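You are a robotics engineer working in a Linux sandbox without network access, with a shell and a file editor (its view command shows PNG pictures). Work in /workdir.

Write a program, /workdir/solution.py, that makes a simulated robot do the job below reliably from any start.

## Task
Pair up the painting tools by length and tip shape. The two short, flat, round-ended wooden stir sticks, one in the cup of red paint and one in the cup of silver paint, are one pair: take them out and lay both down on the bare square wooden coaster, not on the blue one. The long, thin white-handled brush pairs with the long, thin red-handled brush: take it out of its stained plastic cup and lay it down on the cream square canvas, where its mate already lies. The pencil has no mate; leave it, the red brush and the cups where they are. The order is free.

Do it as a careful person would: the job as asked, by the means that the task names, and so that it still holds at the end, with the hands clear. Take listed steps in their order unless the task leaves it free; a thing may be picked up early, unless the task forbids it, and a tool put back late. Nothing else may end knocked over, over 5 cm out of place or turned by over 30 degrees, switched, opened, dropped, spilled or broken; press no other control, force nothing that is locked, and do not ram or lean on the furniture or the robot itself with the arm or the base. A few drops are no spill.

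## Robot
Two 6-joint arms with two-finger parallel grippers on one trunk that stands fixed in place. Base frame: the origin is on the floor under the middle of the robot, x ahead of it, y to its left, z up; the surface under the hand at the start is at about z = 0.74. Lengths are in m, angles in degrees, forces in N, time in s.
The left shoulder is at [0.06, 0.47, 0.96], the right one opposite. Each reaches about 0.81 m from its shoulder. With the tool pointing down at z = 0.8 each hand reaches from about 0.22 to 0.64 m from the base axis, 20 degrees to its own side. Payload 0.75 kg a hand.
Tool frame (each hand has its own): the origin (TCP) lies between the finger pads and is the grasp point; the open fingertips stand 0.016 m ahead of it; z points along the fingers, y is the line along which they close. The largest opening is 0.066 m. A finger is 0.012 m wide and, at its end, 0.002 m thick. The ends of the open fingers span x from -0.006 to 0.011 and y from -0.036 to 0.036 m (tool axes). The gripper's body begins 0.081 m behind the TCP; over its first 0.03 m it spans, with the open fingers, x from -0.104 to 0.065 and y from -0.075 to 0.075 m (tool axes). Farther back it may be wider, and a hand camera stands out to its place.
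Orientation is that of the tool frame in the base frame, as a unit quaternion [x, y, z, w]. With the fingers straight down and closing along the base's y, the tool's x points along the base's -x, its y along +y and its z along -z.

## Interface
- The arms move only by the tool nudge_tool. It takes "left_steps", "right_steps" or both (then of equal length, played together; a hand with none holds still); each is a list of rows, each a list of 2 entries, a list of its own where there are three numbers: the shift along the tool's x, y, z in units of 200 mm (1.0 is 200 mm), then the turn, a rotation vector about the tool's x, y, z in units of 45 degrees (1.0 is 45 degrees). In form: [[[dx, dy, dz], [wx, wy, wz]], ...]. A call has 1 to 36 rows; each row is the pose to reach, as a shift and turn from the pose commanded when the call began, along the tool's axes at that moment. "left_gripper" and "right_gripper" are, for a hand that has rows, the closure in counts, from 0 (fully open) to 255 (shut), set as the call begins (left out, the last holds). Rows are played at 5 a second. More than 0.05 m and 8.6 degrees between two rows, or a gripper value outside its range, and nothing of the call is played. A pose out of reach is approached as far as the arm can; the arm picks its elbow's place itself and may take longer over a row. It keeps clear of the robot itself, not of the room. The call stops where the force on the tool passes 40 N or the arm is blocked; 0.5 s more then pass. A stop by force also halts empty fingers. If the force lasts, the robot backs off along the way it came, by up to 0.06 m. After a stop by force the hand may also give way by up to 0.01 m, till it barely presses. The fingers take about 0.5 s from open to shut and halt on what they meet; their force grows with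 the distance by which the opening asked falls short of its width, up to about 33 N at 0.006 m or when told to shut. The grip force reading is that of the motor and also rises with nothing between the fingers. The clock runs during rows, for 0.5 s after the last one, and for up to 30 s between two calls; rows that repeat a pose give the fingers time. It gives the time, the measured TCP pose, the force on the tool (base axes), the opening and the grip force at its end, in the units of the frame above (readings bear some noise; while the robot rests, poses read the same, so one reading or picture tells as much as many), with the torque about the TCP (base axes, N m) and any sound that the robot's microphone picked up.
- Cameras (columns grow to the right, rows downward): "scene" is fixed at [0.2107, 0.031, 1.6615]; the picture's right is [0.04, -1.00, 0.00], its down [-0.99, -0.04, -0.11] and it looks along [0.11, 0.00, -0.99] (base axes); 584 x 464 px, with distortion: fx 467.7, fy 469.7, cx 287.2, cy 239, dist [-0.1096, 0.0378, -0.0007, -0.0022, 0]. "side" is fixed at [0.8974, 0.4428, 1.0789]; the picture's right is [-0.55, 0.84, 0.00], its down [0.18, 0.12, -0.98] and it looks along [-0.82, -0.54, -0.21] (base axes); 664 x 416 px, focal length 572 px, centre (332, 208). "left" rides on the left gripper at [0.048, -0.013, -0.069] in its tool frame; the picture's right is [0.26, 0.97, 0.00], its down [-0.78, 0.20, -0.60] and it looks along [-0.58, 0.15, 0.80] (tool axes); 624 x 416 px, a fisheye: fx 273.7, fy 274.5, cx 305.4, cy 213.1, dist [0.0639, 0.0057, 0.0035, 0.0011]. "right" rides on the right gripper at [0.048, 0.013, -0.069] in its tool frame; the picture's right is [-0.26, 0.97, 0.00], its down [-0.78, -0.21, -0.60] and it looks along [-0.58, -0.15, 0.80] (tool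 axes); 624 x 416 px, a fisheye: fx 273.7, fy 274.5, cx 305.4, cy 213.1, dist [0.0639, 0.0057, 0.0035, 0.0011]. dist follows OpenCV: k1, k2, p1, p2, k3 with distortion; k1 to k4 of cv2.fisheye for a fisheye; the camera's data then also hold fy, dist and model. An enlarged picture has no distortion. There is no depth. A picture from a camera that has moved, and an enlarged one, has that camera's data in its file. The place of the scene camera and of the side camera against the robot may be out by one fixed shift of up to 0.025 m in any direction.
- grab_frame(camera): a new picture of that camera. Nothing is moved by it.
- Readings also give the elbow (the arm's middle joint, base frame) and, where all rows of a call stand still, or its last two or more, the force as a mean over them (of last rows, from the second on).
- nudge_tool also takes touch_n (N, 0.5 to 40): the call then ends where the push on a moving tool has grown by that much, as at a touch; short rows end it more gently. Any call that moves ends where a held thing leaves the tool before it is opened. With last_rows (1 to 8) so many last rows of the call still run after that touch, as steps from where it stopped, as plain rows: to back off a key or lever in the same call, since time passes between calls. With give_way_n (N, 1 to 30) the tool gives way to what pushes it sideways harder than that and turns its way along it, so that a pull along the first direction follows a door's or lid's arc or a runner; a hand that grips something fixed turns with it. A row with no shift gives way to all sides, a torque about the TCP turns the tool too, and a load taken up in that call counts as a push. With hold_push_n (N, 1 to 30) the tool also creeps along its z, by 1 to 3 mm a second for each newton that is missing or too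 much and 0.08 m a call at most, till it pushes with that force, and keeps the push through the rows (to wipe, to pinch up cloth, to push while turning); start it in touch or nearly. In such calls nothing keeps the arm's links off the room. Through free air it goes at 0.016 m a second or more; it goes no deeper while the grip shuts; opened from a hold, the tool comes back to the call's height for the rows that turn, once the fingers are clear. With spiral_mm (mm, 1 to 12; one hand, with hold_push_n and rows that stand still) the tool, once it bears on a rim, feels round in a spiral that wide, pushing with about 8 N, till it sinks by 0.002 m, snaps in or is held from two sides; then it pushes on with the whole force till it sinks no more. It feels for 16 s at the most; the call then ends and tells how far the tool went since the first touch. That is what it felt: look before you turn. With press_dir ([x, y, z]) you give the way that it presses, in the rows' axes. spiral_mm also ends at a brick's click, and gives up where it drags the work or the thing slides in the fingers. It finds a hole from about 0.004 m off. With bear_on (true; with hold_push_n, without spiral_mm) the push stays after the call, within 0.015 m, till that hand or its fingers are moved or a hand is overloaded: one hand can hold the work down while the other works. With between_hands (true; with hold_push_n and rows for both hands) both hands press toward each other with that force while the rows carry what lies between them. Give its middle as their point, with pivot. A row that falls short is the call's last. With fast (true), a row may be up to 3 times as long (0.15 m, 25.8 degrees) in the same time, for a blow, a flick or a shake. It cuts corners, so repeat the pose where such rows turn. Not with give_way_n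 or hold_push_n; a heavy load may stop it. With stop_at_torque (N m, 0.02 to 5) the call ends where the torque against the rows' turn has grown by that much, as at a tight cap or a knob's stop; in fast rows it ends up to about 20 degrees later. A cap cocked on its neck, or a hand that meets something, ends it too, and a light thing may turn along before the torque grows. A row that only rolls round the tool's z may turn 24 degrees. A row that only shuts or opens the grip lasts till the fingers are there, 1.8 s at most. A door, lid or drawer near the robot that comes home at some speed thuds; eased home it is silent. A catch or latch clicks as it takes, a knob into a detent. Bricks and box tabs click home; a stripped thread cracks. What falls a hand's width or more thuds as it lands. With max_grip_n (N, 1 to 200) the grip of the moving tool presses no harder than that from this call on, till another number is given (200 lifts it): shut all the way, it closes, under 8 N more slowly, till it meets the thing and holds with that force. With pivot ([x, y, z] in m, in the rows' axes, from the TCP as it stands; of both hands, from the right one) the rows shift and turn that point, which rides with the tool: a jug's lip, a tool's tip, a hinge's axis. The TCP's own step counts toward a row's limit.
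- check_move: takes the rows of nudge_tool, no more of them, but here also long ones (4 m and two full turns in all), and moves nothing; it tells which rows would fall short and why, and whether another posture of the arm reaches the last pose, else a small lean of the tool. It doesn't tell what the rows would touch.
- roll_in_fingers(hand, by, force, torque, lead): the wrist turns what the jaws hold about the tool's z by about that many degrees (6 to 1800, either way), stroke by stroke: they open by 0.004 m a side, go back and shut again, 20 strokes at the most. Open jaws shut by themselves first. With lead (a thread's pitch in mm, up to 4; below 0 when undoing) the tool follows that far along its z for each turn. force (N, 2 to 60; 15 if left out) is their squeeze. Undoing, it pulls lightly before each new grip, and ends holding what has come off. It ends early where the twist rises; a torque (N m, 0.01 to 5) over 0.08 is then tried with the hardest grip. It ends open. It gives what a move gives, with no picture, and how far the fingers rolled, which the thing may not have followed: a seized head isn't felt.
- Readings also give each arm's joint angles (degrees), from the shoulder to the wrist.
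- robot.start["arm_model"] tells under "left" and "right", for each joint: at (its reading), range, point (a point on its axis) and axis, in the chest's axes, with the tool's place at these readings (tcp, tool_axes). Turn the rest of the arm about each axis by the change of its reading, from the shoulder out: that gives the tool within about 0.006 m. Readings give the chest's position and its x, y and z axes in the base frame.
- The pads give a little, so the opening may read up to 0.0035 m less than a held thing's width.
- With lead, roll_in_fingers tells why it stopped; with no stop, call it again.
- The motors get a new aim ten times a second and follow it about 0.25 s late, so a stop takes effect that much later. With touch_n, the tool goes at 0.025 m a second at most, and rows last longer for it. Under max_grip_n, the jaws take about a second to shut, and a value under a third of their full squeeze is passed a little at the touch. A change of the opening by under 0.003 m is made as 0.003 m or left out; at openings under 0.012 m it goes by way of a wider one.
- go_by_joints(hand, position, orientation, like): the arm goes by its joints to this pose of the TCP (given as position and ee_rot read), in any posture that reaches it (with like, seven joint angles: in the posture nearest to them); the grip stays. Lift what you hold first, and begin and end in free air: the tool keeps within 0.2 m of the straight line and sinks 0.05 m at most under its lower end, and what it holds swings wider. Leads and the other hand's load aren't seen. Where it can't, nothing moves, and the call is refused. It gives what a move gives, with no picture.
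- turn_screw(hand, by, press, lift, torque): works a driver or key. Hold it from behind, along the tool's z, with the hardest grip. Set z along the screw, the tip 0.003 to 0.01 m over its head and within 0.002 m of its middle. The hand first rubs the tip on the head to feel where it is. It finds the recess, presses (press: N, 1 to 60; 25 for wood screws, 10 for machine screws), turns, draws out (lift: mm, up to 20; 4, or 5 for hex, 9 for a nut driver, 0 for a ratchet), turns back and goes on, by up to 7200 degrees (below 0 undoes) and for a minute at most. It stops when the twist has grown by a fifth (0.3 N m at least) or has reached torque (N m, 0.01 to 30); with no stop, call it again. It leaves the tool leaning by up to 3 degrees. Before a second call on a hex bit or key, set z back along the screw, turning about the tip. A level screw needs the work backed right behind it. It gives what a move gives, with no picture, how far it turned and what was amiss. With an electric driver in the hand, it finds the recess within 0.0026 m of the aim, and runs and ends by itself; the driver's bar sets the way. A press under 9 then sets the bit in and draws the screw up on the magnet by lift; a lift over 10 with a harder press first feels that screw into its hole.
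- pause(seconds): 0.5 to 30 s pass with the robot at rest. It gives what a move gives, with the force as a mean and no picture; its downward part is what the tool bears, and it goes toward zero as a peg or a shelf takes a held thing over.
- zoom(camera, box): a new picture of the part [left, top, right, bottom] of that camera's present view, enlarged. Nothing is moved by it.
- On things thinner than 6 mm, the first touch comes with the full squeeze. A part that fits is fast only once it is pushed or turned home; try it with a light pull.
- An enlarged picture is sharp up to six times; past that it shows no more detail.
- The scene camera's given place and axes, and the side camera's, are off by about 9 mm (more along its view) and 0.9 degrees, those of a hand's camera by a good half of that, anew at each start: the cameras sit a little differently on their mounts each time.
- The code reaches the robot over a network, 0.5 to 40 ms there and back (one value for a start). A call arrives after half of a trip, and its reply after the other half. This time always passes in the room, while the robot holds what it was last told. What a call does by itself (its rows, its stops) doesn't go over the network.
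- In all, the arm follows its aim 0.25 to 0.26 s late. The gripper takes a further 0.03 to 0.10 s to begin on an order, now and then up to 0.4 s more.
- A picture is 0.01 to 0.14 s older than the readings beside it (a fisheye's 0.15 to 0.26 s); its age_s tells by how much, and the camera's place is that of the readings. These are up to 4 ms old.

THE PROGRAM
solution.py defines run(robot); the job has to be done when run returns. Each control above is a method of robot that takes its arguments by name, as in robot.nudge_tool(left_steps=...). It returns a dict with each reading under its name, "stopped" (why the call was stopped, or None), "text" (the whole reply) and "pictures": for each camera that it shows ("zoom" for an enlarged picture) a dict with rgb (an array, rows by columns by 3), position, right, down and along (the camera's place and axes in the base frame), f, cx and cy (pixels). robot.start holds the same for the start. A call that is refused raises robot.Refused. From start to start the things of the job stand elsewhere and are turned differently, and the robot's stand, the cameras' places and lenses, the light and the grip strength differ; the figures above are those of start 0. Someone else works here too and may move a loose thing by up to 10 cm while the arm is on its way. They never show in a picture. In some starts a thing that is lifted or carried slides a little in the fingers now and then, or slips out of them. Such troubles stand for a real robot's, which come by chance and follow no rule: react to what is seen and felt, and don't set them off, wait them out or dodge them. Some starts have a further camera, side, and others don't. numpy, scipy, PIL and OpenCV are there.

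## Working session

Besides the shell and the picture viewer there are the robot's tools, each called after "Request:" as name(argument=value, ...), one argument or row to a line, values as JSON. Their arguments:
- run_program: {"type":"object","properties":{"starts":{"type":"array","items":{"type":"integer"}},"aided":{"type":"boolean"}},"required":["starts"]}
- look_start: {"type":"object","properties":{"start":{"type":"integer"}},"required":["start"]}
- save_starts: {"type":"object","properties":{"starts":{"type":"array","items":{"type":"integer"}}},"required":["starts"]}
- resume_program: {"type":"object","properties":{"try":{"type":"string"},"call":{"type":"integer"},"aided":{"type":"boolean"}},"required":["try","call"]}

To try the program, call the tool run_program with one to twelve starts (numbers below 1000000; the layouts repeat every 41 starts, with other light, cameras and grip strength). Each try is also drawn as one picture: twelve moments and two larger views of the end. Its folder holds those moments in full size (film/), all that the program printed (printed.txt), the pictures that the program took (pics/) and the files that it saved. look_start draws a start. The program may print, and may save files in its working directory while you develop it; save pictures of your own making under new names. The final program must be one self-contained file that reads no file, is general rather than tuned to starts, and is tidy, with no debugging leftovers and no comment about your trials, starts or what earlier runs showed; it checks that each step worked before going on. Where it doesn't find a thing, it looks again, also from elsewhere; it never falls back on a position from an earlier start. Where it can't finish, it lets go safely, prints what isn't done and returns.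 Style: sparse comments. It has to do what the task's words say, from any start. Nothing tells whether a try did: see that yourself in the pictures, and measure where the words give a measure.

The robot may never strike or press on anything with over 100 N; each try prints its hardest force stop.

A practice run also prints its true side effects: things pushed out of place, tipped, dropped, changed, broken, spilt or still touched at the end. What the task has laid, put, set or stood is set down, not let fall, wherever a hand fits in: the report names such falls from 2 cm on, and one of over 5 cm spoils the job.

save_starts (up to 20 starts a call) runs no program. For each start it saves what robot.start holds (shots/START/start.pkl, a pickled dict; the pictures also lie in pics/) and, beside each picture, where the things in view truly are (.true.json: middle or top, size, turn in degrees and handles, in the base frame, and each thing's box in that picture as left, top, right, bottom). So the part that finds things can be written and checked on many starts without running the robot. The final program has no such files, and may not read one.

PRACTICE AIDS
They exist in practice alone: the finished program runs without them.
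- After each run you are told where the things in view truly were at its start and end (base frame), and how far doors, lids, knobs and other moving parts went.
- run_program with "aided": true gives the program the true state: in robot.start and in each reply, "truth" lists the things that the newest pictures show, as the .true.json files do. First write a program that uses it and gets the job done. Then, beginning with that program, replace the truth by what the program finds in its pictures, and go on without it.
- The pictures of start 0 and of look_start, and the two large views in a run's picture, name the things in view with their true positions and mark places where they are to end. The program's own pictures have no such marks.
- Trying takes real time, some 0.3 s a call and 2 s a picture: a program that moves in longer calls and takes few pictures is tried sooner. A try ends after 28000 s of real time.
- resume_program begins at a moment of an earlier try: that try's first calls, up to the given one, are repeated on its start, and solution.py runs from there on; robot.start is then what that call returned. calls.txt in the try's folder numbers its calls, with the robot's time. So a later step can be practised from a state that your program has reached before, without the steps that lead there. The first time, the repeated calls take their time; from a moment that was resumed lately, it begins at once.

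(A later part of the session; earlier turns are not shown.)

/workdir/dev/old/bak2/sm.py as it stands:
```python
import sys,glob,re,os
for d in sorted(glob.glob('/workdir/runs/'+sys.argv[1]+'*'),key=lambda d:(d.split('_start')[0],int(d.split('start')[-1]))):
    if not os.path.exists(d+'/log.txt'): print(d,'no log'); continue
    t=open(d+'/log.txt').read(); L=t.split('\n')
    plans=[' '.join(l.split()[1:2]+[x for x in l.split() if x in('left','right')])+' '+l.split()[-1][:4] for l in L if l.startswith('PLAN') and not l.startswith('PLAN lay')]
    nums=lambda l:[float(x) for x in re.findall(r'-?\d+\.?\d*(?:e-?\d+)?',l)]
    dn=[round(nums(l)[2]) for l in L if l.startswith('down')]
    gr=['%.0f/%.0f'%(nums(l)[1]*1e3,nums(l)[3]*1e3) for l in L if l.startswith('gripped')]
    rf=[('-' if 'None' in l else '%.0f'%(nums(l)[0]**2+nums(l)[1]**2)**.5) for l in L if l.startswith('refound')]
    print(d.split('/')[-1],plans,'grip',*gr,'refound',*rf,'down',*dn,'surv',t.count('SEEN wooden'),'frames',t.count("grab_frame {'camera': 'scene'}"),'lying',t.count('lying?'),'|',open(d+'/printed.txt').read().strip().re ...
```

Request:
run_program(
  starts=[83,93,128,224,103,174,187,102,189,134],
)

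```text
start 83: the program ran to its end; ended at 141 s after 86 calls; force stops 0; side effects: none; picture: runs/034_start83/film.png
truly, at the start (base frame, m): red stir stick middle [0.296, 0.089, 0.791], turned -45.0 degrees; square coaster middle [0.572, -0.005, 0.743], turned -65.0 degrees; silver stir stick middle [0.333, -0.077, 0.791], turned 11.0 degrees; art brush middle [0.504, 0.208, 0.814], turned 110.0 degrees; stretched canvas middle [0.31, 0.3, 0.758], turned -90.0 degrees; silver paint cup middle [0.33, -0.06, 0.768], turned -90.0 degrees; craft brush middle [0.348, 0.3, 0.78], turned -90.0 degrees; pencil middle [0.3, -0.15, 0.744], turned -90.0 degrees; red paint cup middle [0.31, 0.1, 0.768], turned -30.0 degrees; stained cup middle [0.48, 0.2, 0.771], turned -90.0 degrees; gold paint flip lid middle [0.532, 0.396, 0.836], turned to -0.0 degrees (shut 0.0, open 150.0); gold paint cap middle [0.532, 0.396, 0.824], turned -1.0 degrees; sponge middle [0.495, -0.175, 0.756]; gold paint bottle middle [0.532, 0.396, 0.784], turned -1.0 degrees; pearl paint flip lid middle [0.557, 0.452, 0.836], turned to -0.0 degrees (shut 0.0, open 150.0); pearl paint bottle middle [0.557, 0.452, 0.784], turned -5.0 degrees
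truly, at the end (base frame, m): red stir stick middle [0.552, -0.007, 0.747], turned -130.0 degrees; square coaster middle [0.562, -0.008, 0.743], turned -65.0 degrees; silver stir stick middle [0.569, 0.012, 0.747], turned -129.0 degrees; art brush middle [0.314, 0.266, 0.78], turned -85.0 degrees; stretched canvas middle [0.31, 0.301, 0.758], turned -90.0 degrees; black paint flip lid middle [0.455, -0.685, 0.836], turned to -0.0 degrees (shut 0.0, open 150.0); black paint cap middle [0.455, -0.685, 0.824], turned -115.0 degrees; white paint flip lid middle [0.501, -0.65, 0.836], turned to -0.0 degrees (shut 0.0, open 150.0); white paint cap middle [0.501, -0.65, 0.824], turned -101.0 degrees; black paint bottle middle [0.455, -0.685, 0.784], turned -115.0 degrees; blue paint flip lid middle [0.547, -0.615, 0.836], turned to -0.0 degrees (shut 0.0, open 150.0); blue paint cap middle [0.547, -0.615, 0.824], turned -87.0 degrees; white paint bottle middle [0.501, -0.65, 0.784], turned -101.0 degrees; pearl paint flip lid middle [0.557, 0.452, 0.836], turned to -0.0 degrees (shut 0.0, open 150.0); gold paint flip lid middle [0.532, 0.396, 0.836], turned to -0.0 degrees (shut 0.0, open 150.0); gold paint cap middle [0.532, 0.396, 0.824], turned -1.0 degrees
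truly, parts that move: gold paint flip lid turns from 0 (shut) to 150 (open) degrees: -0 at the start, -0 to -0 on the way, -0 at the end; pearl paint flip lid turns from 0 (shut) to 150 (open) degrees: -0 at the start, -0 to -0 on the way, -0 at the end; black paint flip lid turns from 0 (shut) to 150 (open) degrees: -0 at the start, -0 to -0 on the way, -0 at the end; white paint flip lid turns from 0 (shut) to 150 (open) degrees: -0 at the start, -0 to -0 on the way, -0 at the end; blue paint flip lid turns from 0 (shut) to 150 (open) degrees: -0 at the start, -0 to -0 on the way, -0 at the end; kitchen scale tare button slides from 0 (shut) to 2 (open) mm: -0 at the start, -0 to -0 on the way, -0 at the end

start 93: the program ran to its end; ended at 140 s after 89 calls; force stops 0; side effects: none; picture: runs/034_start93/film.png
truly, at the start (base frame, m): red stir stick middle [0.296, -0.011, 0.791], turned -45.0 degrees; square coaster middle [0.501, -0.132, 0.743], turned -127.0 degrees; silver stir stick middle [0.333, -0.177, 0.791], turned 11.0 degrees; art brush middle [0.504, 0.108, 0.814], turned 110.0 degrees; stretched canvas middle [0.31, 0.2, 0.758], turned -90.0 degrees; craft brush middle [0.347, 0.2, 0.78], turned -90.0 degrees; silver paint cup middle [0.33, -0.16, 0.768], turned -90.0 degrees; red paint cup middle [0.31, 0.0, 0.768], turned -30.0 degrees; stained cup middle [0.48, 0.1, 0.771], turned -90.0 degrees; pencil middle [0.3, -0.25, 0.744], turned -90.0 degrees; gold paint flip lid middle [0.532, 0.296, 0.836], turned to -0.0 degrees (shut 0.0, open 150.0); gold paint cap middle [0.532, 0.296, 0.824], turned -1.0 degrees; gold paint bottle middle [0.532, 0.296, 0.784], turned -1.0 degrees; sponge middle [0.495, -0.275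, 0.756]; pearl paint flip lid middle [0.557, 0.352, 0.836], turned to -0.0 degrees (shut 0.0, open 150.0); pearl paint cap middle [0.557, 0.352, 0.824], turned -5.0 degrees
truly, at the end (base frame, m): red stir stick middle [0.498, -0.115, 0.747], turned -121.0 degrees; square coaster middle [0.503, -0.129, 0.743], turned -128.0 degrees; silver stir stick middle [0.484, -0.135, 0.747], turned -122.0 degrees; art brush middle [0.32, 0.166, 0.78], turned -78.0 degrees; stretched canvas middle [0.31, 0.201, 0.758], turned -90.0 degrees; white paint flip lid middle [0.501, -0.75, 0.836], turned to -0.0 degrees (shut 0.0, open 150.0); kitchen scale tare button middle [0.458, -0.49, 0.759], slid to -0.0 (shut 0.0, open 0.002); white paint cap middle [0.501, -0.75, 0.824], turned -101.0 degrees; blue paint flip lid middle [0.547, -0.715, 0.836], turned to -0.0 degrees (shut 0.0, open 150.0); blue paint cap middle [0.547, -0.715, 0.824], turned -87.0 degrees; round blank middle [0.505, -0.605, 0.743], turned -90.0 degrees; white paint bottle middle [0.501, -0.75, 0.784], turned -101.0 degrees; blue paint bottle middle [0.547, -0.715, 0.784], turned -87.0 degrees; kitchen scale middle [0.523, -0.445, 0.749], turned -90.0 degrees; red paint tube middle [0.623, 0.61, 0.83], turned 173.0 degrees; pearl paint flip lid middle [0.557, 0.352, 0.836], turned to -0.0 degrees (shut 0.0, open 150.0)
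truly, parts that move: gold paint flip lid turns from 0 (shut) to 150 (open) degrees: -0 at the start, -0 to -0 on the way, -0 at the end; pearl paint flip lid turns from 0 (shut) to 150 (open) degrees: -0 at the start, -0 to -0 on the way, -0 at the end; black paint flip lid turns from 0 (shut) to 150 (open) degrees: -0 at the start, -0 to -0 on the way, -0 at the end; white paint flip lid turns from 0 (shut) to 150 (open) degrees: -0 at the start, -0 to -0 on the way, -0 at the end; kitchen scale tare button slides from 0 (shut) to 2 (open) mm: -0 at the start, -0 to -0 on the way, -0 at the end; blue paint flip lid turns from 0 (shut) to 150 (open) degrees: -0 at the start, -0 to -0 on the way, -0 at the end

start 128: the program ran to its end; ended at 140 s after 88 calls; force stops 0; side effects: none; picture: runs/034_start128/film.png
truly, at the start (base frame, m): red stir stick middle [0.296, 0.039, 0.791], turned -45.0 degrees; square coaster middle [0.552, 0.038, 0.743], turned 1.0 degrees; silver stir stick middle [0.333, -0.127, 0.791], turned 11.0 degrees; art brush middle [0.504, 0.158, 0.814], turned 110.0 degrees; stretched canvas middle [0.31, 0.25, 0.758], turned -90.0 degrees; silver paint cup middle [0.33, -0.11, 0.768], turned -90.0 degrees; craft brush middle [0.348, 0.25, 0.78], turned -90.0 degrees; red paint cup middle [0.31, 0.05, 0.768], turned -30.0 degrees; pencil middle [0.3, -0.2, 0.744], turned -90.0 degrees; stained cup middle [0.48, 0.15, 0.771], turned -90.0 degrees; gold paint flip lid middle [0.532, 0.346, 0.836], turned to -0.0 degrees (shut 0.0, open 150.0); gold paint cap middle [0.532, 0.346, 0.824], turned -1.0 degrees; sponge middle [0.495, -0.225, 0.756]; gold paint bottle middle [0.532, 0.346, 0.784], turned -1.0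 degrees; pearl paint flip lid middle [0.557, 0.402, 0.836], turned to -0.0 degrees (shut 0.0, open 150.0); pearl paint cap middle [0.557, 0.402, 0.824], turned -5.0 degrees
truly, at the end (base frame, m): red stir stick middle [0.548, 0.047, 0.747], turned -74.0 degrees; square coaster middle [0.553, 0.033, 0.743], turned 1.0 degrees; silver stir stick middle [0.564, 0.023, 0.747], turned -65.0 degrees; art brush middle [0.303, 0.204, 0.78], turned 86.0 degrees; stretched canvas middle [0.31, 0.25, 0.758], turned -90.0 degrees; black paint flip lid middle [0.455, -0.735, 0.836], turned to -0.0 degrees (shut 0.0, open 150.0); black paint cap middle [0.455, -0.735, 0.824], turned -115.0 degrees; white paint flip lid middle [0.501, -0.7, 0.836], turned to -0.0 degrees (shut 0.0, open 150.0); white paint cap middle [0.501, -0.7, 0.824], turned -101.0 degrees; blue paint flip lid middle [0.547, -0.665, 0.836], turned to -0.0 degrees (shut 0.0, open 150.0); black paint bottle middle [0.455, -0.735, 0.784], turned -115.0 degrees; blue paint cap middle [0.547, -0.665, 0.824], turned -87.0 degrees; kitchen scale tare button middle [0.458, -0.44, 0.759], slid to -0.0 (shut 0.0, open 0.002); white paint bottle middle [0.501, -0.7, 0.784], turned -101.0 degrees; round blank middle [0.505, -0.555, 0.743], turned -90.0 degrees; blue paint bottle middle [0.547, -0.665, 0.784], turned -87.0 degrees
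truly, parts that move: gold paint flip lid turns from 0 (shut) to 150 (open) degrees: -0 at the start, -0 to -0 on the way, -0 at the end; pearl paint flip lid turns from 0 (shut) to 150 (open) degrees: -0 at the start, -0 to -0 on the way, -0 at the end; black paint flip lid turns from 0 (shut) to 150 (open) degrees: -0 at the start, -0 to -0 on the way, -0 at the end; white paint flip lid turns from 0 (shut) to 150 (open) degrees: -0 at the start, -0 to -0 on the way, -0 at the end; blue paint flip lid turns from 0 (shut) to 150 (open) degrees: -0 at the start, -0 to -0 on the way, -0 at the end; kitchen scale tare button slides from 0 (shut) to 2 (open) mm: -0 at the start, -0 to -0 on the way, -0 at the end

start 224: the program ran to its end; ended at 139 s after 92 calls; force stops 0; side effects: none; picture: runs/034_start224/film.png
truly, at the start (base frame, m): red stir stick middle [0.296, 0.089, 0.791], turned -45.0 degrees; square coaster middle [0.466, 0.076, 0.743], turned 148.0 degrees; silver stir stick middle [0.333, -0.077, 0.791], turned 11.0 degrees; art brush middle [0.504, 0.208, 0.814], turned 110.0 degrees; stretched canvas middle [0.31, 0.3, 0.758], turned -90.0 degrees; silver paint cup middle [0.33, -0.06, 0.768], turned -90.0 degrees; red paint cup middle [0.31, 0.1, 0.768], turned -30.0 degrees; gold paint flip lid middle [0.532, 0.396, 0.836], turned to -0.0 degrees (shut 0.0, open 150.0); gold paint cap middle [0.532, 0.396, 0.824], turned -1.0 degrees; pencil middle [0.3, -0.15, 0.744], turned -90.0 degrees; craft brush middle [0.348, 0.3, 0.78], turned -90.0 degrees; pearl paint flip lid middle [0.557, 0.452, 0.836], turned to -0.0 degrees (shut 0.0, open 150.0); pearl paint cap middle [0.557, 0.452, 0.824], turned -5.0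 degrees; sponge middle [0.495, -0.175, 0.756]; gold paint bottle middle [0.532, 0.396, 0.784], turned -1.0 degrees; stained cup middle [0.48, 0.2, 0.771], turned -90.0 degrees
truly, at the end (base frame, m): red stir stick middle [0.468, 0.07, 0.747], turned -68.0 degrees; square coaster middle [0.466, 0.08, 0.743], turned 148.0 degrees; silver stir stick middle [0.461, 0.092, 0.747], turned -68.0 degrees; art brush middle [0.313, 0.264, 0.78], turned -81.0 degrees; stretched canvas middle [0.31, 0.301, 0.758], turned -90.0 degrees; black paint flip lid middle [0.455, -0.685, 0.836], turned to -0.0 degrees (shut 0.0, open 150.0); black paint cap middle [0.455, -0.685, 0.824], turned -115.0 degrees; white paint flip lid middle [0.501, -0.65, 0.836], turned to -0.0 degrees (shut 0.0, open 150.0); white paint cap middle [0.501, -0.65, 0.824], turned -101.0 degrees; black paint bottle middle [0.455, -0.685, 0.784], turned -115.0 degrees; blue paint flip lid middle [0.547, -0.615, 0.836], turned to -0.0 degrees (shut 0.0, open 150.0); blue paint cap middle [0.547, -0.615, 0.824], turned -87.0 degrees; white paint bottle middle [0.501, -0.65, 0.784], turned -101.0 degrees; pearl paint flip lid middle [0.557, 0.452, 0.836], turned to -0.0 degrees (shut 0.0, open 150.0); blue paint bottle middle [0.547, -0.615, 0.784], turned -87.0 degrees; gold paint flip lid middle [0.532, 0.396, 0.836], turned to -0.0 degrees (shut 0.0, open 150.0)
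truly, parts that move: gold paint flip lid turns from 0 (shut) to 150 (open) degrees: -0 at the start, -0 to -0 on the way, -0 at the end; pearl paint flip lid turns from 0 (shut) to 150 (open) degrees: -0 at the start, -0 to -0 on the way, -0 at the end; black paint flip lid turns from 0 (shut) to 150 (open) degrees: -0 at the start, -0 to -0 on the way, -0 at the end; kitchen scale tare button slides from 0 (shut) to 2 (open) mm: -0 at the start, -0 to -0 on the way, -0 at the end; white paint flip lid turns from 0 (shut) to 150 (open) degrees: -0 at the start, -0 to -0 on the way, -0 at the end; blue paint flip lid turns from 0 (shut) to 150 (open) degrees: -0 at the start, -0 to -0 on the way, -0 at the end

start 103: the program ran to its end; ended at 145 s after 93 calls; force stops 0; side effects: none; picture: runs/034_start103/film.png
truly, at the start (base frame, m): red stir stick middle [0.346, 0.089, 0.791], turned -45.0 degrees; square coaster middle [0.537, -0.028, 0.743], turned -140.0 degrees; silver stir stick middle [0.383, -0.077, 0.791], turned 11.0 degrees; art brush middle [0.554, 0.208, 0.814], turned 110.0 degrees; stretched canvas middle [0.36, 0.3, 0.758], turned -90.0 degrees; silver paint cup middle [0.38, -0.06, 0.768], turned -90.0 degrees; red paint cup middle [0.36, 0.1, 0.768], turned -30.0 degrees; pencil middle [0.35, -0.15, 0.744], turned -90.0 degrees; craft brush middle [0.398, 0.3, 0.78], turned -90.0 degrees; sponge middle [0.545, -0.175, 0.756]; stained cup middle [0.53, 0.2, 0.771], turned -90.0 degrees; gold paint flip lid middle [0.582, 0.396, 0.836], turned to -0.0 degrees (shut 0.0, open 150.0); gold paint cap middle [0.582, 0.396, 0.824], turned -1.0 degrees; gold paint bottle middle [0.582, 0.396, 0.784], turned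 -1.0 degrees; sanding block middle [0.645, -0.175, 0.755], turned -86.0 degrees; pearl paint flip lid middle [0.607, 0.452, 0.836], turned to -0.0 degrees (shut 0.0, open 150.0)
truly, at the end (base frame, m): red stir stick middle [0.555, -0.024, 0.747], turned -170.0 degrees; square coaster middle [0.537, -0.027, 0.743], turned -139.0 degrees; silver stir stick middle [0.525, -0.026, 0.747], turned 3.0 degrees; art brush middle [0.356, 0.257, 0.78], turned -78.0 degrees; stretched canvas middle [0.36, 0.299, 0.758], turned -90.0 degrees; black paint flip lid middle [0.505, -0.685, 0.836], turned to -0.0 degrees (shut 0.0, open 150.0); black paint cap middle [0.505, -0.685, 0.824], turned -115.0 degrees; white paint flip lid middle [0.551, -0.65, 0.836], turned to -0.0 degrees (shut 0.0, open 150.0); white paint cap middle [0.551, -0.65, 0.824], turned -101.0 degrees; black paint bottle middle [0.505, -0.685, 0.784], turned -115.0 degrees; blue paint flip lid middle [0.597, -0.615, 0.836], turned to -0.0 degrees (shut 0.0, open 150.0); white paint bottle middle [0.551, -0.65, 0.784], turned -101.0 degrees; blue paint cap middle [0.597, -0.615, 0.824], turned -87.0 degrees; craft brush middle [0.398, 0.3, 0.78], turned -90.0 degrees; pearl paint flip lid middle [0.607, 0.452, 0.836], turned to -0.0 degrees (shut 0.0, open 150.0); gold paint flip lid middle [0.582, 0.396, 0.836], turned to -0.0 degrees (shut 0.0, open 150.0)
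truly, parts that move: gold paint flip lid turns from 0 (shut) to 150 (open) degrees: -0 at the start, -0 to -0 on the way, -0 at the end; pearl paint flip lid turns from 0 (shut) to 150 (open) degrees: -0 at the start, -0 to -0 on the way, -0 at the end; black paint flip lid turns from 0 (shut) to 150 (open) degrees: -0 at the start, -0 to -0 on the way, -0 at the end; white paint flip lid turns from 0 (shut) to 150 (open) degrees: -0 at the start, -0 to -0 on the way, -0 at the end; blue paint flip lid turns from 0 (shut) to 150 (open) degrees: -0 at the start, -0 to -0 on the way, -0 at the end; kitchen scale tare button slides from 0 (shut) to 2 (open) mm: -0 at the start, -0 to -0 on the way, -0 at the end

start 174: the program ran to its end; ended at 141 s after 90 calls; force stops 0; side effects: none; picture: runs/034_start174/film.png
truly, at the start (base frame, m): red stir stick middle [0.296, 0.039, 0.791], turned -45.0 degrees; square coaster middle [0.496, -0.013, 0.743], turned -127.0 degrees; silver stir stick middle [0.333, -0.127, 0.791], turned 11.0 degrees; art brush middle [0.504, 0.158, 0.814], turned 110.0 degrees; stretched canvas middle [0.31, 0.25, 0.758], turned -90.0 degrees; silver paint cup middle [0.33, -0.11, 0.768], turned -90.0 degrees; gold paint flip lid middle [0.532, 0.346, 0.836], turned to -0.0 degrees (shut 0.0, open 150.0); gold paint cap middle [0.532, 0.346, 0.824], turned -1.0 degrees; craft brush middle [0.348, 0.25, 0.78], turned -90.0 degrees; pencil middle [0.3, -0.2, 0.744], turned -90.0 degrees; pearl paint flip lid middle [0.557, 0.402, 0.836], turned to -0.0 degrees (shut 0.0, open 150.0); red paint cup middle [0.31, 0.05, 0.768], turned -30.0 degrees; pearl paint cap middle [0.557, 0.402, 0.824], turned -5.0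 degrees; gold paint bottle middle [0.532, 0.346, 0.784], turned -1.0 degrees; stained cup middle [0.48, 0.15, 0.771], turned -90.0 degrees; sponge middle [0.495, -0.225, 0.756]
truly, at the end (base frame, m): red stir stick middle [0.486, 0.009, 0.747], turned -106.0 degrees; square coaster middle [0.493, -0.02, 0.743], turned -125.0 degrees; silver stir stick middle [0.5, -0.027, 0.747], turned -92.0 degrees; art brush middle [0.31, 0.208, 0.78], turned 92.0 degrees; stretched canvas middle [0.31, 0.25, 0.758], turned -90.0 degrees; black paint flip lid middle [0.455, -0.735, 0.836], turned to -0.0 degrees (shut 0.0, open 150.0); black paint cap middle [0.455, -0.735, 0.824], turned -115.0 degrees; white paint flip lid middle [0.501, -0.7, 0.836], turned to -0.0 degrees (shut 0.0, open 150.0); white paint cap middle [0.501, -0.7, 0.824], turned -101.0 degrees; blue paint flip lid middle [0.547, -0.665, 0.836], turned to -0.0 degrees (shut 0.0, open 150.0); black paint bottle middle [0.455, -0.735, 0.784], turned -115.0 degrees; blue paint cap middle [0.547, -0.665, 0.824], turned -87.0 degrees; kitchen scale tare button middle [0.458, -0.44, 0.759], slid to -0.0 (shut 0.0, open 0.002); white paint bottle middle [0.501, -0.7, 0.784], turned -101.0 degrees; round blank middle [0.505, -0.555, 0.743], turned -90.0 degrees; blue paint bottle middle [0.547, -0.665, 0.784], turned -87.0 degrees
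truly, parts that move: gold paint flip lid turns from 0 (shut) to 150 (open) degrees: -0 at the start, -0 to -0 on the way, -0 at the end; pearl paint flip lid turns from 0 (shut) to 150 (open) degrees: -0 at the start, -0 to -0 on the way, -0 at the end; black paint flip lid turns from 0 (shut) to 150 (open) degrees: -0 at the start, -0 to -0 on the way, -0 at the end; white paint flip lid turns from 0 (shut) to 150 (open) degrees: -0 at the start, -0 to -0 on the way, -0 at the end; kitchen scale tare button slides from 0 (shut) to 2 (open) mm: -0 at the start, -0 to -0 on the way, -0 at the end; blue paint flip lid turns from 0 (shut) to 150 (open) degrees: -0 at the start, -0 to -0 on the way, -0 at the end

start 187: the program ran to its end; ended at 141 s after 91 calls; force stops 0; side effects: none; picture: runs/034_start187/film.png
truly, at the start (base frame, m): red stir stick middle [0.296, -0.061, 0.791], turned -45.0 degrees; square coaster middle [0.594, -0.172, 0.743], turned -120.0 degrees; silver stir stick middle [0.333, -0.227, 0.791], turned 11.0 degrees; art brush middle [0.504, 0.058, 0.814], turned 110.0 degrees; stretched canvas middle [0.31, 0.15, 0.758], turned -90.0 degrees; craft brush middle [0.347, 0.15, 0.78], turned -90.0 degrees; stained cup middle [0.48, 0.05, 0.771], turned -90.0 degrees; red paint cup middle [0.31, -0.05, 0.768], turned -30.0 degrees; gold paint flip lid middle [0.532, 0.246, 0.836], turned to -0.0 degrees (shut 0.0, open 150.0); silver paint cup middle [0.33, -0.21, 0.768], turned -90.0 degrees; gold paint cap middle [0.532, 0.246, 0.824], turned -1.0 degrees; pencil middle [0.3, -0.3, 0.744], turned -90.0 degrees; gold paint bottle middle [0.532, 0.246, 0.784], turned -1.0 degrees; pearl paint flip lid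 middle [0.557, 0.302, 0.836], turned to -0.0 degrees (shut 0.0, open 150.0); pearl paint cap middle [0.557, 0.302, 0.824], turned -5.0 degrees; sponge middle [0.495, -0.325, 0.756]
truly, at the end (base frame, m): red stir stick middle [0.583, -0.164, 0.747], turned -74.0 degrees; square coaster middle [0.588, -0.175, 0.743], turned -120.0 degrees; silver stir stick middle [0.596, -0.187, 0.747], turned -61.0 degrees; art brush middle [0.306, 0.109, 0.78], turned 84.0 degrees; stretched canvas middle [0.31, 0.148, 0.758], turned -90.0 degrees; kitchen scale tare button middle [0.458, -0.54, 0.759], slid to -0.0 (shut 0.0, open 0.002); black paint flip lid middle [0.455, -0.835, 0.836], turned to -0.0 degrees (shut 0.0, open 150.0); white paint flip lid middle [0.501, -0.8, 0.836], turned to -0.0 degrees (shut 0.0, open 150.0); black paint cap middle [0.455, -0.835, 0.824], turned -115.0 degrees; white paint cap middle [0.501, -0.8, 0.824], turned -101.0 degrees; round blank middle [0.505, -0.655, 0.743], turned -90.0 degrees; blue paint flip lid middle [0.547, -0.765, 0.836], turned to -0.0 degrees (shut 0.0, open 150.0); kitchen scale middle [0.523, -0.495, 0.749], turned -90.0 degrees; blue paint cap middle [0.547, -0.765, 0.824], turned -87.0 degrees; black paint bottle middle [0.455, -0.835, 0.784], turned -115.0 degrees; pencil middle [0.3, -0.3, 0.744], turned -90.0 degrees
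truly, parts that move: gold paint flip lid turns from 0 (shut) to 150 (open) degrees: -0 at the start, -0 to -0 on the way, -0 at the end; pearl paint flip lid turns from 0 (shut) to 150 (open) degrees: -0 at the start, -0 to -0 on the way, -0 at the end; kitchen scale tare button slides from 0 (shut) to 2 (open) mm: -0 at the start, -0 to -0 on the way, -0 at the end; black paint flip lid turns from 0 (shut) to 150 (open) degrees: -0 at the start, -0 to -0 on the way, -0 at the end; white paint flip lid turns from 0 (shut) to 150 (open) degrees: -0 at the start, -0 to -0 on the way, -0 at the end; blue paint flip lid turns from 0 (shut) to 150 (open) degrees: -0 at the start, -0 to -0 on the way, -0 at the end

start 102: the program ran to its end; ended at 138 s after 89 calls; force stops 0; side effects: none; picture: runs/034_start102/film.png
truly, at the start (base frame, m): red stir stick middle [0.296, 0.089, 0.791], turned -45.0 degrees; square coaster middle [0.548, 0.002, 0.743], turned 35.0 degrees; silver stir stick middle [0.333, -0.077, 0.791], turned 11.0 degrees; art brush middle [0.504, 0.208, 0.814], turned 110.0 degrees; stretched canvas middle [0.31, 0.3, 0.758], turned -90.0 degrees; silver paint cup middle [0.33, -0.06, 0.768], turned -90.0 degrees; craft brush middle [0.348, 0.3, 0.78], turned -90.0 degrees; red paint cup middle [0.31, 0.1, 0.768], turned -30.0 degrees; gold paint flip lid middle [0.532, 0.396, 0.836], turned to -0.0 degrees (shut 0.0, open 150.0); pencil middle [0.3, -0.15, 0.744], turned -90.0 degrees; gold paint cap middle [0.532, 0.396, 0.824], turned -1.0 degrees; stained cup middle [0.48, 0.2, 0.771], turned -90.0 degrees; sponge middle [0.495, -0.175, 0.756]; gold paint bottle middle [0.532, 0.396, 0.784], turned -1.0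 degrees; pearl paint flip lid middle [0.557, 0.452, 0.836], turned to -0.0 degrees (shut 0.0, open 150.0); pearl paint cap middle [0.557, 0.452, 0.824], turned -5.0 degrees
truly, at the end (base frame, m): red stir stick middle [0.549, 0.015, 0.747], turned -104.0 degrees; square coaster middle [0.547, 0.003, 0.743], turned 35.0 degrees; silver stir stick middle [0.547, -0.011, 0.747], turned -90.0 degrees; art brush middle [0.327, 0.25, 0.78], turned -77.0 degrees; stretched canvas middle [0.311, 0.299, 0.758], turned -90.0 degrees; black paint flip lid middle [0.455, -0.685, 0.836], turned to -0.0 degrees (shut 0.0, open 150.0); black paint cap middle [0.455, -0.685, 0.824], turned -115.0 degrees; white paint flip lid middle [0.501, -0.65, 0.836], turned to -0.0 degrees (shut 0.0, open 150.0); white paint cap middle [0.501, -0.65, 0.824], turned -101.0 degrees; black paint bottle middle [0.455, -0.685, 0.784], turned -115.0 degrees; blue paint flip lid middle [0.547, -0.615, 0.836], turned to -0.0 degrees (shut 0.0, open 150.0); blue paint cap middle [0.547, -0.615, 0.824], turned -87.0 degrees; white paint bottle middle [0.501, -0.65, 0.784], turned -101.0 degrees; pearl paint flip lid middle [0.557, 0.452, 0.836], turned to -0.0 degrees (shut 0.0, open 150.0); gold paint flip lid middle [0.532, 0.396, 0.836], turned to -0.0 degrees (shut 0.0, open 150.0); pearl paint cap middle [0.557, 0.452, 0.824], turned -5.0 degrees
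truly, parts that move: gold paint flip lid turns from 0 (shut) to 150 (open) degrees: -0 at the start, -0 to -0 on the way, -0 at the end; pearl paint flip lid turns from 0 (shut) to 150 (open) degrees: -0 at the start, -0 to -0 on the way, -0 at the end; black paint flip lid turns from 0 (shut) to 150 (open) degrees: -0 at the start, -0 to -0 on the way, -0 at the end; white paint flip lid turns from 0 (shut) to 150 (open) degrees: -0 at the start, -0 to -0 on the way, -0 at the end; blue paint flip lid turns from 0 (shut) to 150 (open) degrees: -0 at the start, -0 to -0 on the way, -0 at the end; kitchen scale tare button slides from 0 (shut) to 2 (open) mm: -0 at the start, -0 to -0 on the way, -0 at the end

start 189: the program ran to its end; ended at 159 s after 103 calls; force stops 0; side effects: none; picture: runs/034_start189/film.png
truly, at the start (base frame, m): red stir stick middle [0.296, 0.039, 0.791], turned -45.0 degrees; square coaster middle [0.513, -0.023, 0.743], turned -91.0 degrees; silver stir stick middle [0.333, -0.127, 0.791], turned 11.0 degrees; art brush middle [0.504, 0.158, 0.814], turned 110.0 degrees; stretched canvas middle [0.31, 0.25, 0.758], turned -90.0 degrees; silver paint cup middle [0.33, -0.11, 0.768], turned -90.0 degrees; red paint cup middle [0.31, 0.05, 0.768], turned -30.0 degrees; craft brush middle [0.348, 0.25, 0.78], turned -90.0 degrees; pencil middle [0.3, -0.2, 0.744], turned -90.0 degrees; stained cup middle [0.48, 0.15, 0.771], turned -90.0 degrees; gold paint flip lid middle [0.532, 0.346, 0.836], turned to -0.0 degrees (shut 0.0, open 150.0); gold paint cap middle [0.532, 0.346, 0.824], turned -1.0 degrees; sponge middle [0.495, -0.225, 0.756]; gold paint bottle middle [0.532, 0.346, 0.784], turned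 -1.0 degrees; pearl paint flip lid middle [0.557, 0.402, 0.836], turned to -0.0 degrees (shut 0.0, open 150.0); pearl paint cap middle [0.557, 0.402, 0.824], turned -5.0 degrees
truly, at the end (base frame, m): red stir stick middle [0.51, -0.005, 0.747], turned -106.0 degrees; square coaster middle [0.51, -0.019, 0.743], turned -92.0 degrees; silver stir stick middle [0.503, -0.036, 0.747], turned -96.0 degrees; art brush middle [0.298, 0.212, 0.78], turned -81.0 degrees; stretched canvas middle [0.31, 0.249, 0.758], turned -90.0 degrees; black paint flip lid middle [0.455, -0.735, 0.836], turned to -0.0 degrees (shut 0.0, open 150.0); black paint cap middle [0.455, -0.735, 0.824], turned -115.0 degrees; white paint flip lid middle [0.501, -0.7, 0.836], turned to -0.0 degrees (shut 0.0, open 150.0); white paint cap middle [0.501, -0.7, 0.824], turned -101.0 degrees; blue paint flip lid middle [0.547, -0.665, 0.836], turned to -0.0 degrees (shut 0.0, open 150.0); black paint bottle middle [0.455, -0.735, 0.784], turned -115.0 degrees; blue paint cap middle [0.547, -0.665, 0.824], turned -87.0 degrees; kitchen scale tare button middle [0.458, -0.44, 0.759], slid to -0.0 (shut 0.0, open 0.002); white paint bottle middle [0.501, -0.7, 0.784], turned -101.0 degrees; round blank middle [0.505, -0.555, 0.743], turned -90.0 degrees; pearl paint flip lid middle [0.557, 0.402, 0.836], turned to -0.0 degrees (shut 0.0, open 150.0)
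truly, parts that move: gold paint flip lid turns from 0 (shut) to 150 (open) degrees: -0 at the start, -0 to -0 on the way, -0 at the end; pearl paint flip lid turns from 0 (shut) to 150 (open) degrees: -0 at the start, -0 to -0 on the way, -0 at the end; black paint flip lid turns from 0 (shut) to 150 (open) degrees: -0 at the start, -0 to -0 on the way, -0 at the end; white paint flip lid turns from 0 (shut) to 150 (open) degrees: -0 at the start, -0 to -0 on the way, -0 at the end; kitchen scale tare button slides from 0 (shut) to 2 (open) mm: -0 at the start, -0 to -0 on the way, -0 at the end; blue paint flip lid turns from 0 (shut) to 150 (open) degrees: -0 at the start, -0 to -0 on the way, -0 at the end

start 134: the program ran to its end; ended at 141 s after 88 calls; force stops 0; side effects: none; picture: runs/034_start134/film.png
truly, at the start (base frame, m): red stir stick middle [0.296, -0.011, 0.791], turned -45.0 degrees; square coaster middle [0.501, -0.132, 0.743], turned -127.0 degrees; silver stir stick middle [0.333, -0.177, 0.791], turned 11.0 degrees; art brush middle [0.504, 0.108, 0.814], turned 110.0 degrees; stretched canvas middle [0.31, 0.2, 0.758], turned -90.0 degrees; silver paint cup middle [0.33, -0.16, 0.768], turned -90.0 degrees; red paint cup middle [0.31, 0.0, 0.768], turned -30.0 degrees; craft brush middle [0.348, 0.2, 0.78], turned -90.0 degrees; pencil middle [0.3, -0.25, 0.744], turned -90.0 degrees; stained cup middle [0.48, 0.1, 0.771], turned -90.0 degrees; gold paint flip lid middle [0.532, 0.296, 0.836], turned to -0.0 degrees (shut 0.0, open 150.0); gold paint cap middle [0.532, 0.296, 0.824], turned -1.0 degrees; sponge middle [0.495, -0.275, 0.756]; gold paint bottle middle [0.532, 0.296, 0.784], turned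 -1.0 degrees
truly, at the end (base frame, m): red stir stick middle [0.508, -0.122, 0.747], turned -121.0 degrees; square coaster middle [0.501, -0.132, 0.743], turned -127.0 degrees; silver stir stick middle [0.487, -0.138, 0.747], turned -122.0 degrees; art brush middle [0.297, 0.165, 0.78], turned 82.0 degrees; stretched canvas middle [0.31, 0.201, 0.758], turned -90.0 degrees; black paint flip lid middle [0.455, -0.785, 0.836], turned to -0.0 degrees (shut 0.0, open 150.0); black paint cap middle [0.455, -0.785, 0.824], turned -115.0 degrees; white paint flip lid middle [0.501, -0.75, 0.836], turned to -0.0 degrees (shut 0.0, open 150.0); kitchen scale tare button middle [0.458, -0.49, 0.759], slid to -0.0 (shut 0.0, open 0.002); white paint cap middle [0.501, -0.75, 0.824], turned -101.0 degrees; blue paint flip lid middle [0.547, -0.715, 0.836], turned to -0.0 degrees (shut 0.0, open 150.0); blue paint cap middle [0.547, -0.715, 0.824], turned -87.0 degrees; black paint bottle middle [0.455, -0.785, 0.784], turned -115.0 degrees; round blank middle [0.505, -0.605, 0.743], turned -90.0 degrees; white paint bottle middle [0.501, -0.75, 0.784], turned -101.0 degrees; blue paint bottle middle [0.547, -0.715, 0.784], turned -87.0 degrees
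truly, parts that move: gold paint flip lid turns from 0 (shut) to 150 (open) degrees: -0 at the start, -0 to -0 on the way, -0 at the end; black paint flip lid turns from 0 (shut) to 150 (open) degrees: -0 at the start, -0 to -0 on the way, -0 at the end; kitchen scale tare button slides from 0 (shut) to 2 (open) mm: -0 at the start, -0 to -0 on the way, -0 at the end; white paint flip lid turns from 0 (shut) to 150 (open) degrees: -0 at the start, -0 to -0 on the way, -0 at the end; blue paint flip lid turns from 0 (shut) to 150 (open) degrees: -0 at the start, -0 to -0 on the way, -0 at the end; pearl paint flip lid turns from 0 (shut) to 150 (open) degrees: -0 at the start, -0 to -0 on the way, -0 at the end
```

```bash
cd /workdir; python3 dev/sm.py 034; cat dev/drops.py
```

```text
034_start83 surv 4 frames 4  | white l 70/50/0.0/0.0/0.028 c0.96 g5.6/51/2 rf6 dn-4  | silver l 62/20/0.0/0.0/0.028 c2.63 g7.4/20/2 rf1 dn3  | red l 54/20/0.0/0.0/0.028 c0.43 g6.7/20/-1 rf10 dn6
034_start93 surv 4 frames 4  | white l 66/50/0.0/0.0/0.028 c0.95 g5.3/51/2 rf4 dn1  | silver r 66/20/0.0/0.0/0.028 c1.61 g6.9/17/-0 rf7 dn-2  | red r 46/20/0.0/0.0/0.028 c1.14 g6.9/15/-3 rf10 dn2
034_start102 surv 4 frames 4  | white l 66/50/0.0/0.0/0.028 c0.61 g5.5/50/2 rf7 dn-6  | silver r 54/20/0.0/0.0/0.028 c2.18 g7.3/20/-1 rf11 dn21  | red l 54/20/0.0/0.0/0.028 c0.57 g6.3/18/-2 rf6 dn4
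034_start103 surv 5 frames 5  | white l 70/50/0.0/0.0/0.028 c0.89 g5.5/51/2 rf- rf- dn-1  | silver r 58/20/0.0/0.0/0.028 c5.22 g8.6/23/6 rf5 dn2  | red l 46/20/0.0/0.0/0.028 c2.86 g8.6/22/1 rf6 dn2
034_start128 surv 4 frames 4  | white l 62/50/0.0/0.0/0.028 c0.90 g5.8/50/1 rf4 dn-0  | silver r 50/20/0.0/0.0/0.028 c1.95 g8.6/24/4 rf7 dn2  | red l 50/20/0.0/0.0/0.028 c2.55 g7.6/19/0 rf10 dn2
034_start134 surv 4 frames 4  | white l 66/50/0.0/0.0/0.028 c0.68 g5.3/46/1 rf12 dn-1  | silver r 66/20/0.0/0.0/0.028 c1.39 g6.7/16/-0 rf2 dn1  | red r 50/20/0.0/0.0/0.028 c1.2 g7.1/17/-4 rf3 dn1
034_start174 surv 4 frames 4  | white l 66/50/0.0/0.0/0.028 c0.90 g5.1/46/1 rf9 dn-1  | silver r 58/20/0.0/0.0/0.028 c0.36 g8.6/23/6 rf12 dn2  | red l 62/20/0.0/0.0/0.028 c0.54 g7.8/25/4 rf9 dn1
034_start187 surv 4 frames 4  | white l 70/50/0.0/0.0/0.028 c0.70 g5.2/49/3 rf2 dn-5  | silver r 62/20/0.0/0.0/0.028 c2.12 g7.8/21/2 rf2 dn2  | red r 58/20/0.0/0.0/0.028 c1.24 g8.8/20/5 rf2 dn2
034_start189 surv 5 frames 5  | white l 70/50/0.0/0.0/0.028 c0.81 g4.9/51/0 rf68 rf19 dn-1  | silver r 58/20/0.0/0.0/0.028 c0.48 g7.4/22/2 rf15 dn1  | red l 58/20/0.0/0.0/0.028 c0.46 g8.8/26/8 rf7 dn1
034_start224 surv 4 frames 4  | white l 66/50/0.0/0.0/0.028 c0.50 g5.6/47/1 rf7 dn-4  | silver l 70/20/0.0/0.0/0.028 c0.84 g7.0/22/3 rf5 dn0  | red l 62/20/0.0/0.0/0.028 c0.37 g7.2/19/4 rf3 dn1


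_go, _carry, _dropped = Hand.go, Job.carry, set()


def _carry_drop(self, plan):
    tool = plan.hold.tool
    if tool in _dropped:
        return _carry(self, plan)
    _dropped.add(tool)
    rng = np.random.default_rng(int(abs(plan.hand.p[0]) * 1e4) + 1)

    def go(hand, *waypoints, step=0.03, **options):
        if len(waypoints) < 4:
            return _go(hand, *waypoints, step=step, **options)
        k = int(rng.uniform(0.1, 1.0) * len(waypoints))
        hand.play(hand.route(waypoints[:max(k, 1)], step))
        LOG('DROP', tool.name, k, len(waypoints), hand.p)
        hand.hold = None
        hand.play(hand.route(waypoints[k:k + 3], step), gap=0.02)
        raise Interrupted('test drop')
    Hand.go = go
    try:
        _carry(self, plan)
    finally:
        Hand.go = _go


Job.carry = _carry_drop
```

View /workdir/runs/034_start189/film.png

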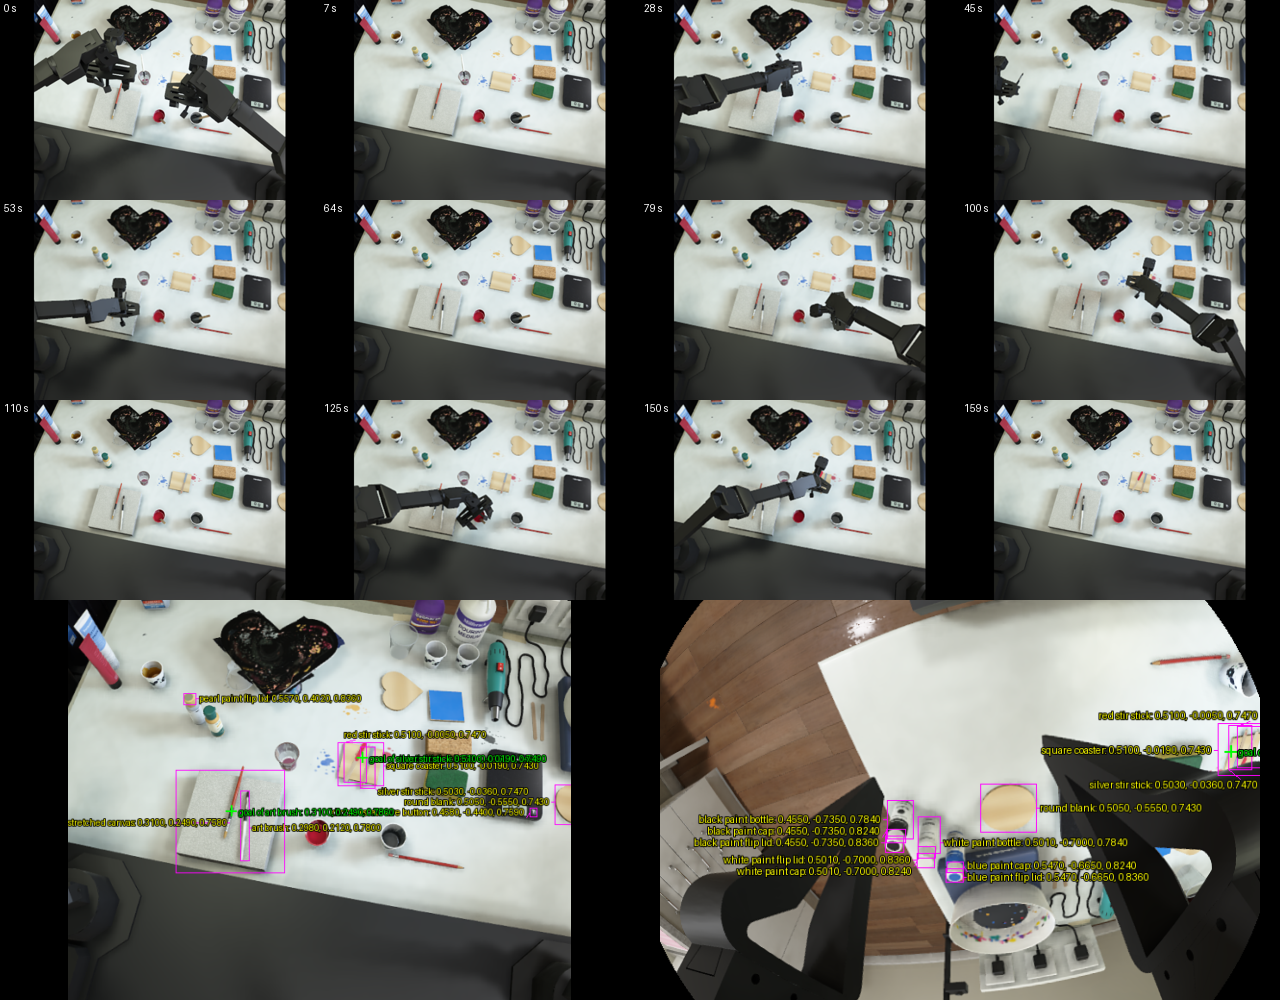

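```bash
cd /workdir; grep -vE "^  (pic|guess|cups|rod|  ends|centre|lying)" runs/034_start102/log.txt | cut -c1-190 | awk '/PLAN silver/,/PLAN red/' | head -60
```

```text
PLAN silver stir stick 34 right 54 0.02 0.0/0.0/0.028 [ 0.545 -0.026  0.746] 360.1626 0.0 2.1869
  move right 20 [ 0.328 -0.081  0.913] [0.822 2.368 7.322] 1.2177 0.066 [1.6, 3.4, 5.8] None 62.5
  mount [-5.719 -1.041  6.174] 0.9813
register [ 7.827  7.178 -3.646] [ 8.693 -6.146  0.   ]
  move right 5 [ 0.337 -0.087  0.861] [-2.049 -0.163  4.855] 0.2927 0.066 [-11.6, -18.3, 0.9] None 64.5
  move right 4 [ 0.343 -0.092  0.829] [0.552 5.013 9.88 ] 1.0225 0.066 [3.0, 4.2, 5.9] None 66.3
  move right 2 [ 0.34  -0.098  0.82 ] [-0.146  4.089  6.104] 0.9127 0.066 [4.6, 9.4, 2.7] None 67.2
  move right 7 [ 0.34  -0.099  0.82 ] [0.454 3.389 5.904] 0.772 0.0073 [-3.9, -7.3, 1.8] None 71.3
gripped 0.0073 0.0199 54.2353 -0.0012
  move right 8 [ 0.342 -0.119  0.88 ] [-2.027  1.964 -9.033] 0.9471 0.0072 [11.2, 16.8, -4.4] None 73.5
  move right 3 [ 0.341 -0.122  0.89 ] [ -3.527  -1.736 -13.37 ] 1.7178 0.0072 [-1.9, -2.0, -8.4] None 74.6
PLAN lay silver stir stick [ 0.553 -0.018  0.746] 360.1626 0.0 3.2069
carry heights [111 111 110 109 107  69  42  39  36  32  30  30  25  21  17  12   8   5   1   0   0]
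  move right 2 [ 0.341 -0.123  0.908] [ -3.027  -2.036 -13.157] 1.7294 0.0072 [-1.4, -2.0, -9.0] None 76.0
  move right 24 [ 0.513 -0.018  0.8  ] [-3.656  0.386  2.91 ] 0.5164 0.0072 [-20.0, -23.6, 3.4] None 81.3
  square wooden coaster [0.557 0.003 0.737] [-1.112 -1.1    7.705] [-3.95   0.354 -0.593] [0.997 0.999 0.998 0.   ] 1.0
  square wooden coaster [ 0.533 -0.067  0.737] [ 2.441 -2.997  7.088] [-1.447  0.793 -0.274] [0.024 0.059 0.283 0.708] 0.195
  square wooden coaster [0.549 0.003 0.746] [ 6.835 -1.123 -1.215] [-3.948  0.314 -4.573] [0.997 0.998 0.998 0.   ] 1.0
  square wooden coaster [ 0.519 -0.145  0.746] [-0.649  1.875  7.144] [ 2.335 -1.96  -1.85 ] [0.557 0.354 0.717 0.889] 0.4379
  square wooden coaster [0.543 0.001 0.755] [10.778 -0.621 -9.225] [-3.156 -0.13  -0.467] [0.999 0.999 0.904 0.   ] 1.0
  square wooden coaster [ 0.511 -0.133  0.755] [ 6.543 -8.485 -0.854] [ 2.319 -1.175  5.162] [0.515 0.339 0.797 0.931] 0.4588
  square wooden coaster [ 0.539 -0.001  0.764] [ 14.724   1.352 -18.146] [-3.145 -0.036 -0.47 ] [0.998 0.999 0.903 0.   ] 1.0
  square wooden coaster [ 0.499 -0.127  0.764] [ 3.243 -0.403  0.098] [ 5.889 -2.508  3.313] [0.519 0.278 0.    0.848] 0.409
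refound [ 3.285 10.639  0.61 ] 3.4256
register [ 3.285 10.639  0.61 ] [11.978  4.493  0.   ]
  move right 3 [ 0.524 -0.01   0.784] [-0.744 -0.046  4.011] 0.605 0.0072 [-22.2, -28.4, 2.8] None 83.4
TEXT right hand out of reach, approached as far as the arm can: row 2 (row 2: joint 2 at its end (1 is at the shoulder); short by 0.006 m and 0.0 degrees) | right joints allow a turn about t
  move right 4 [ 0.524 -0.01   0.784] [ 2.168  0.323 18.212] 1.466 0.0072 [5.1, 5.8, 4.3] None 84.3
down [ 2.912  0.368 21.201] [ 0.557 -0.008  0.747] 363.5882
  move right 2 [ 0.519 -0.013  0.781] [ -4.9  -3.4 -10.9] 1.2598 0.0072 [24.0, 30.6, -8.3] None 85.3
  move right 3 [ 0.519 -0.013  0.782] [ -4.9  -3.5 -10.7] 1.2598 0.0172 [18.3, 22.2, -8.6] None 86.6
  move right 3 [ 0.521 -0.015  0.828] [ -2.753  -4.65  -14.8  ] 1.7209 0.0172 [-1.9, -2.0, -8.9] None 87.7
  move right 22 [ 0.264 -0.583  1.047] [-6.3 -3.3 -3. ] 2.1158 0.066 [-8.4, 6.7, -8.8] None 92.7
  square wooden coaster [0.555 0.007 0.746] [ 13.322  -6.257 -22.479] [ 0.707  0.136 -0.82 ] [0.989 0.988 0.905 0.974] 0.9184
  square canvas [0.323 0.302 0.776] [ 6.582  1.83  -8.328] [ 0.051 -0.366 -0.317] [0.243 0.962 0.999 0.994] 0.8864
  candidate white brush False [0.337 0.255 0.78 ] 13 0 0.9032
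  candidate silver stir stick False [ 0.555 -0.008  0.747] 0 0 0.8509
  candidate red stir stick True [0.304 0.095 0.791] 37 54 0.9592
SEEN wooden coaster [0.556 0.005 0.746] 35  False
SEEN canvas [0.327 0.303 0.776] 0  False
SEEN white brush [0.337 0.255 0.78 ] 13 False True
SEEN silver stir stick [ 0.555 -0.008  0.747] 0 False True
SEEN red stir stick [0.304 0.095 0.791] 37 True False
PLAN red stir stick 26 left 54 0.02 0.0/0.0/0.028 [0.559 0.018 0.746] 349.5605 0.0 0.5776
```

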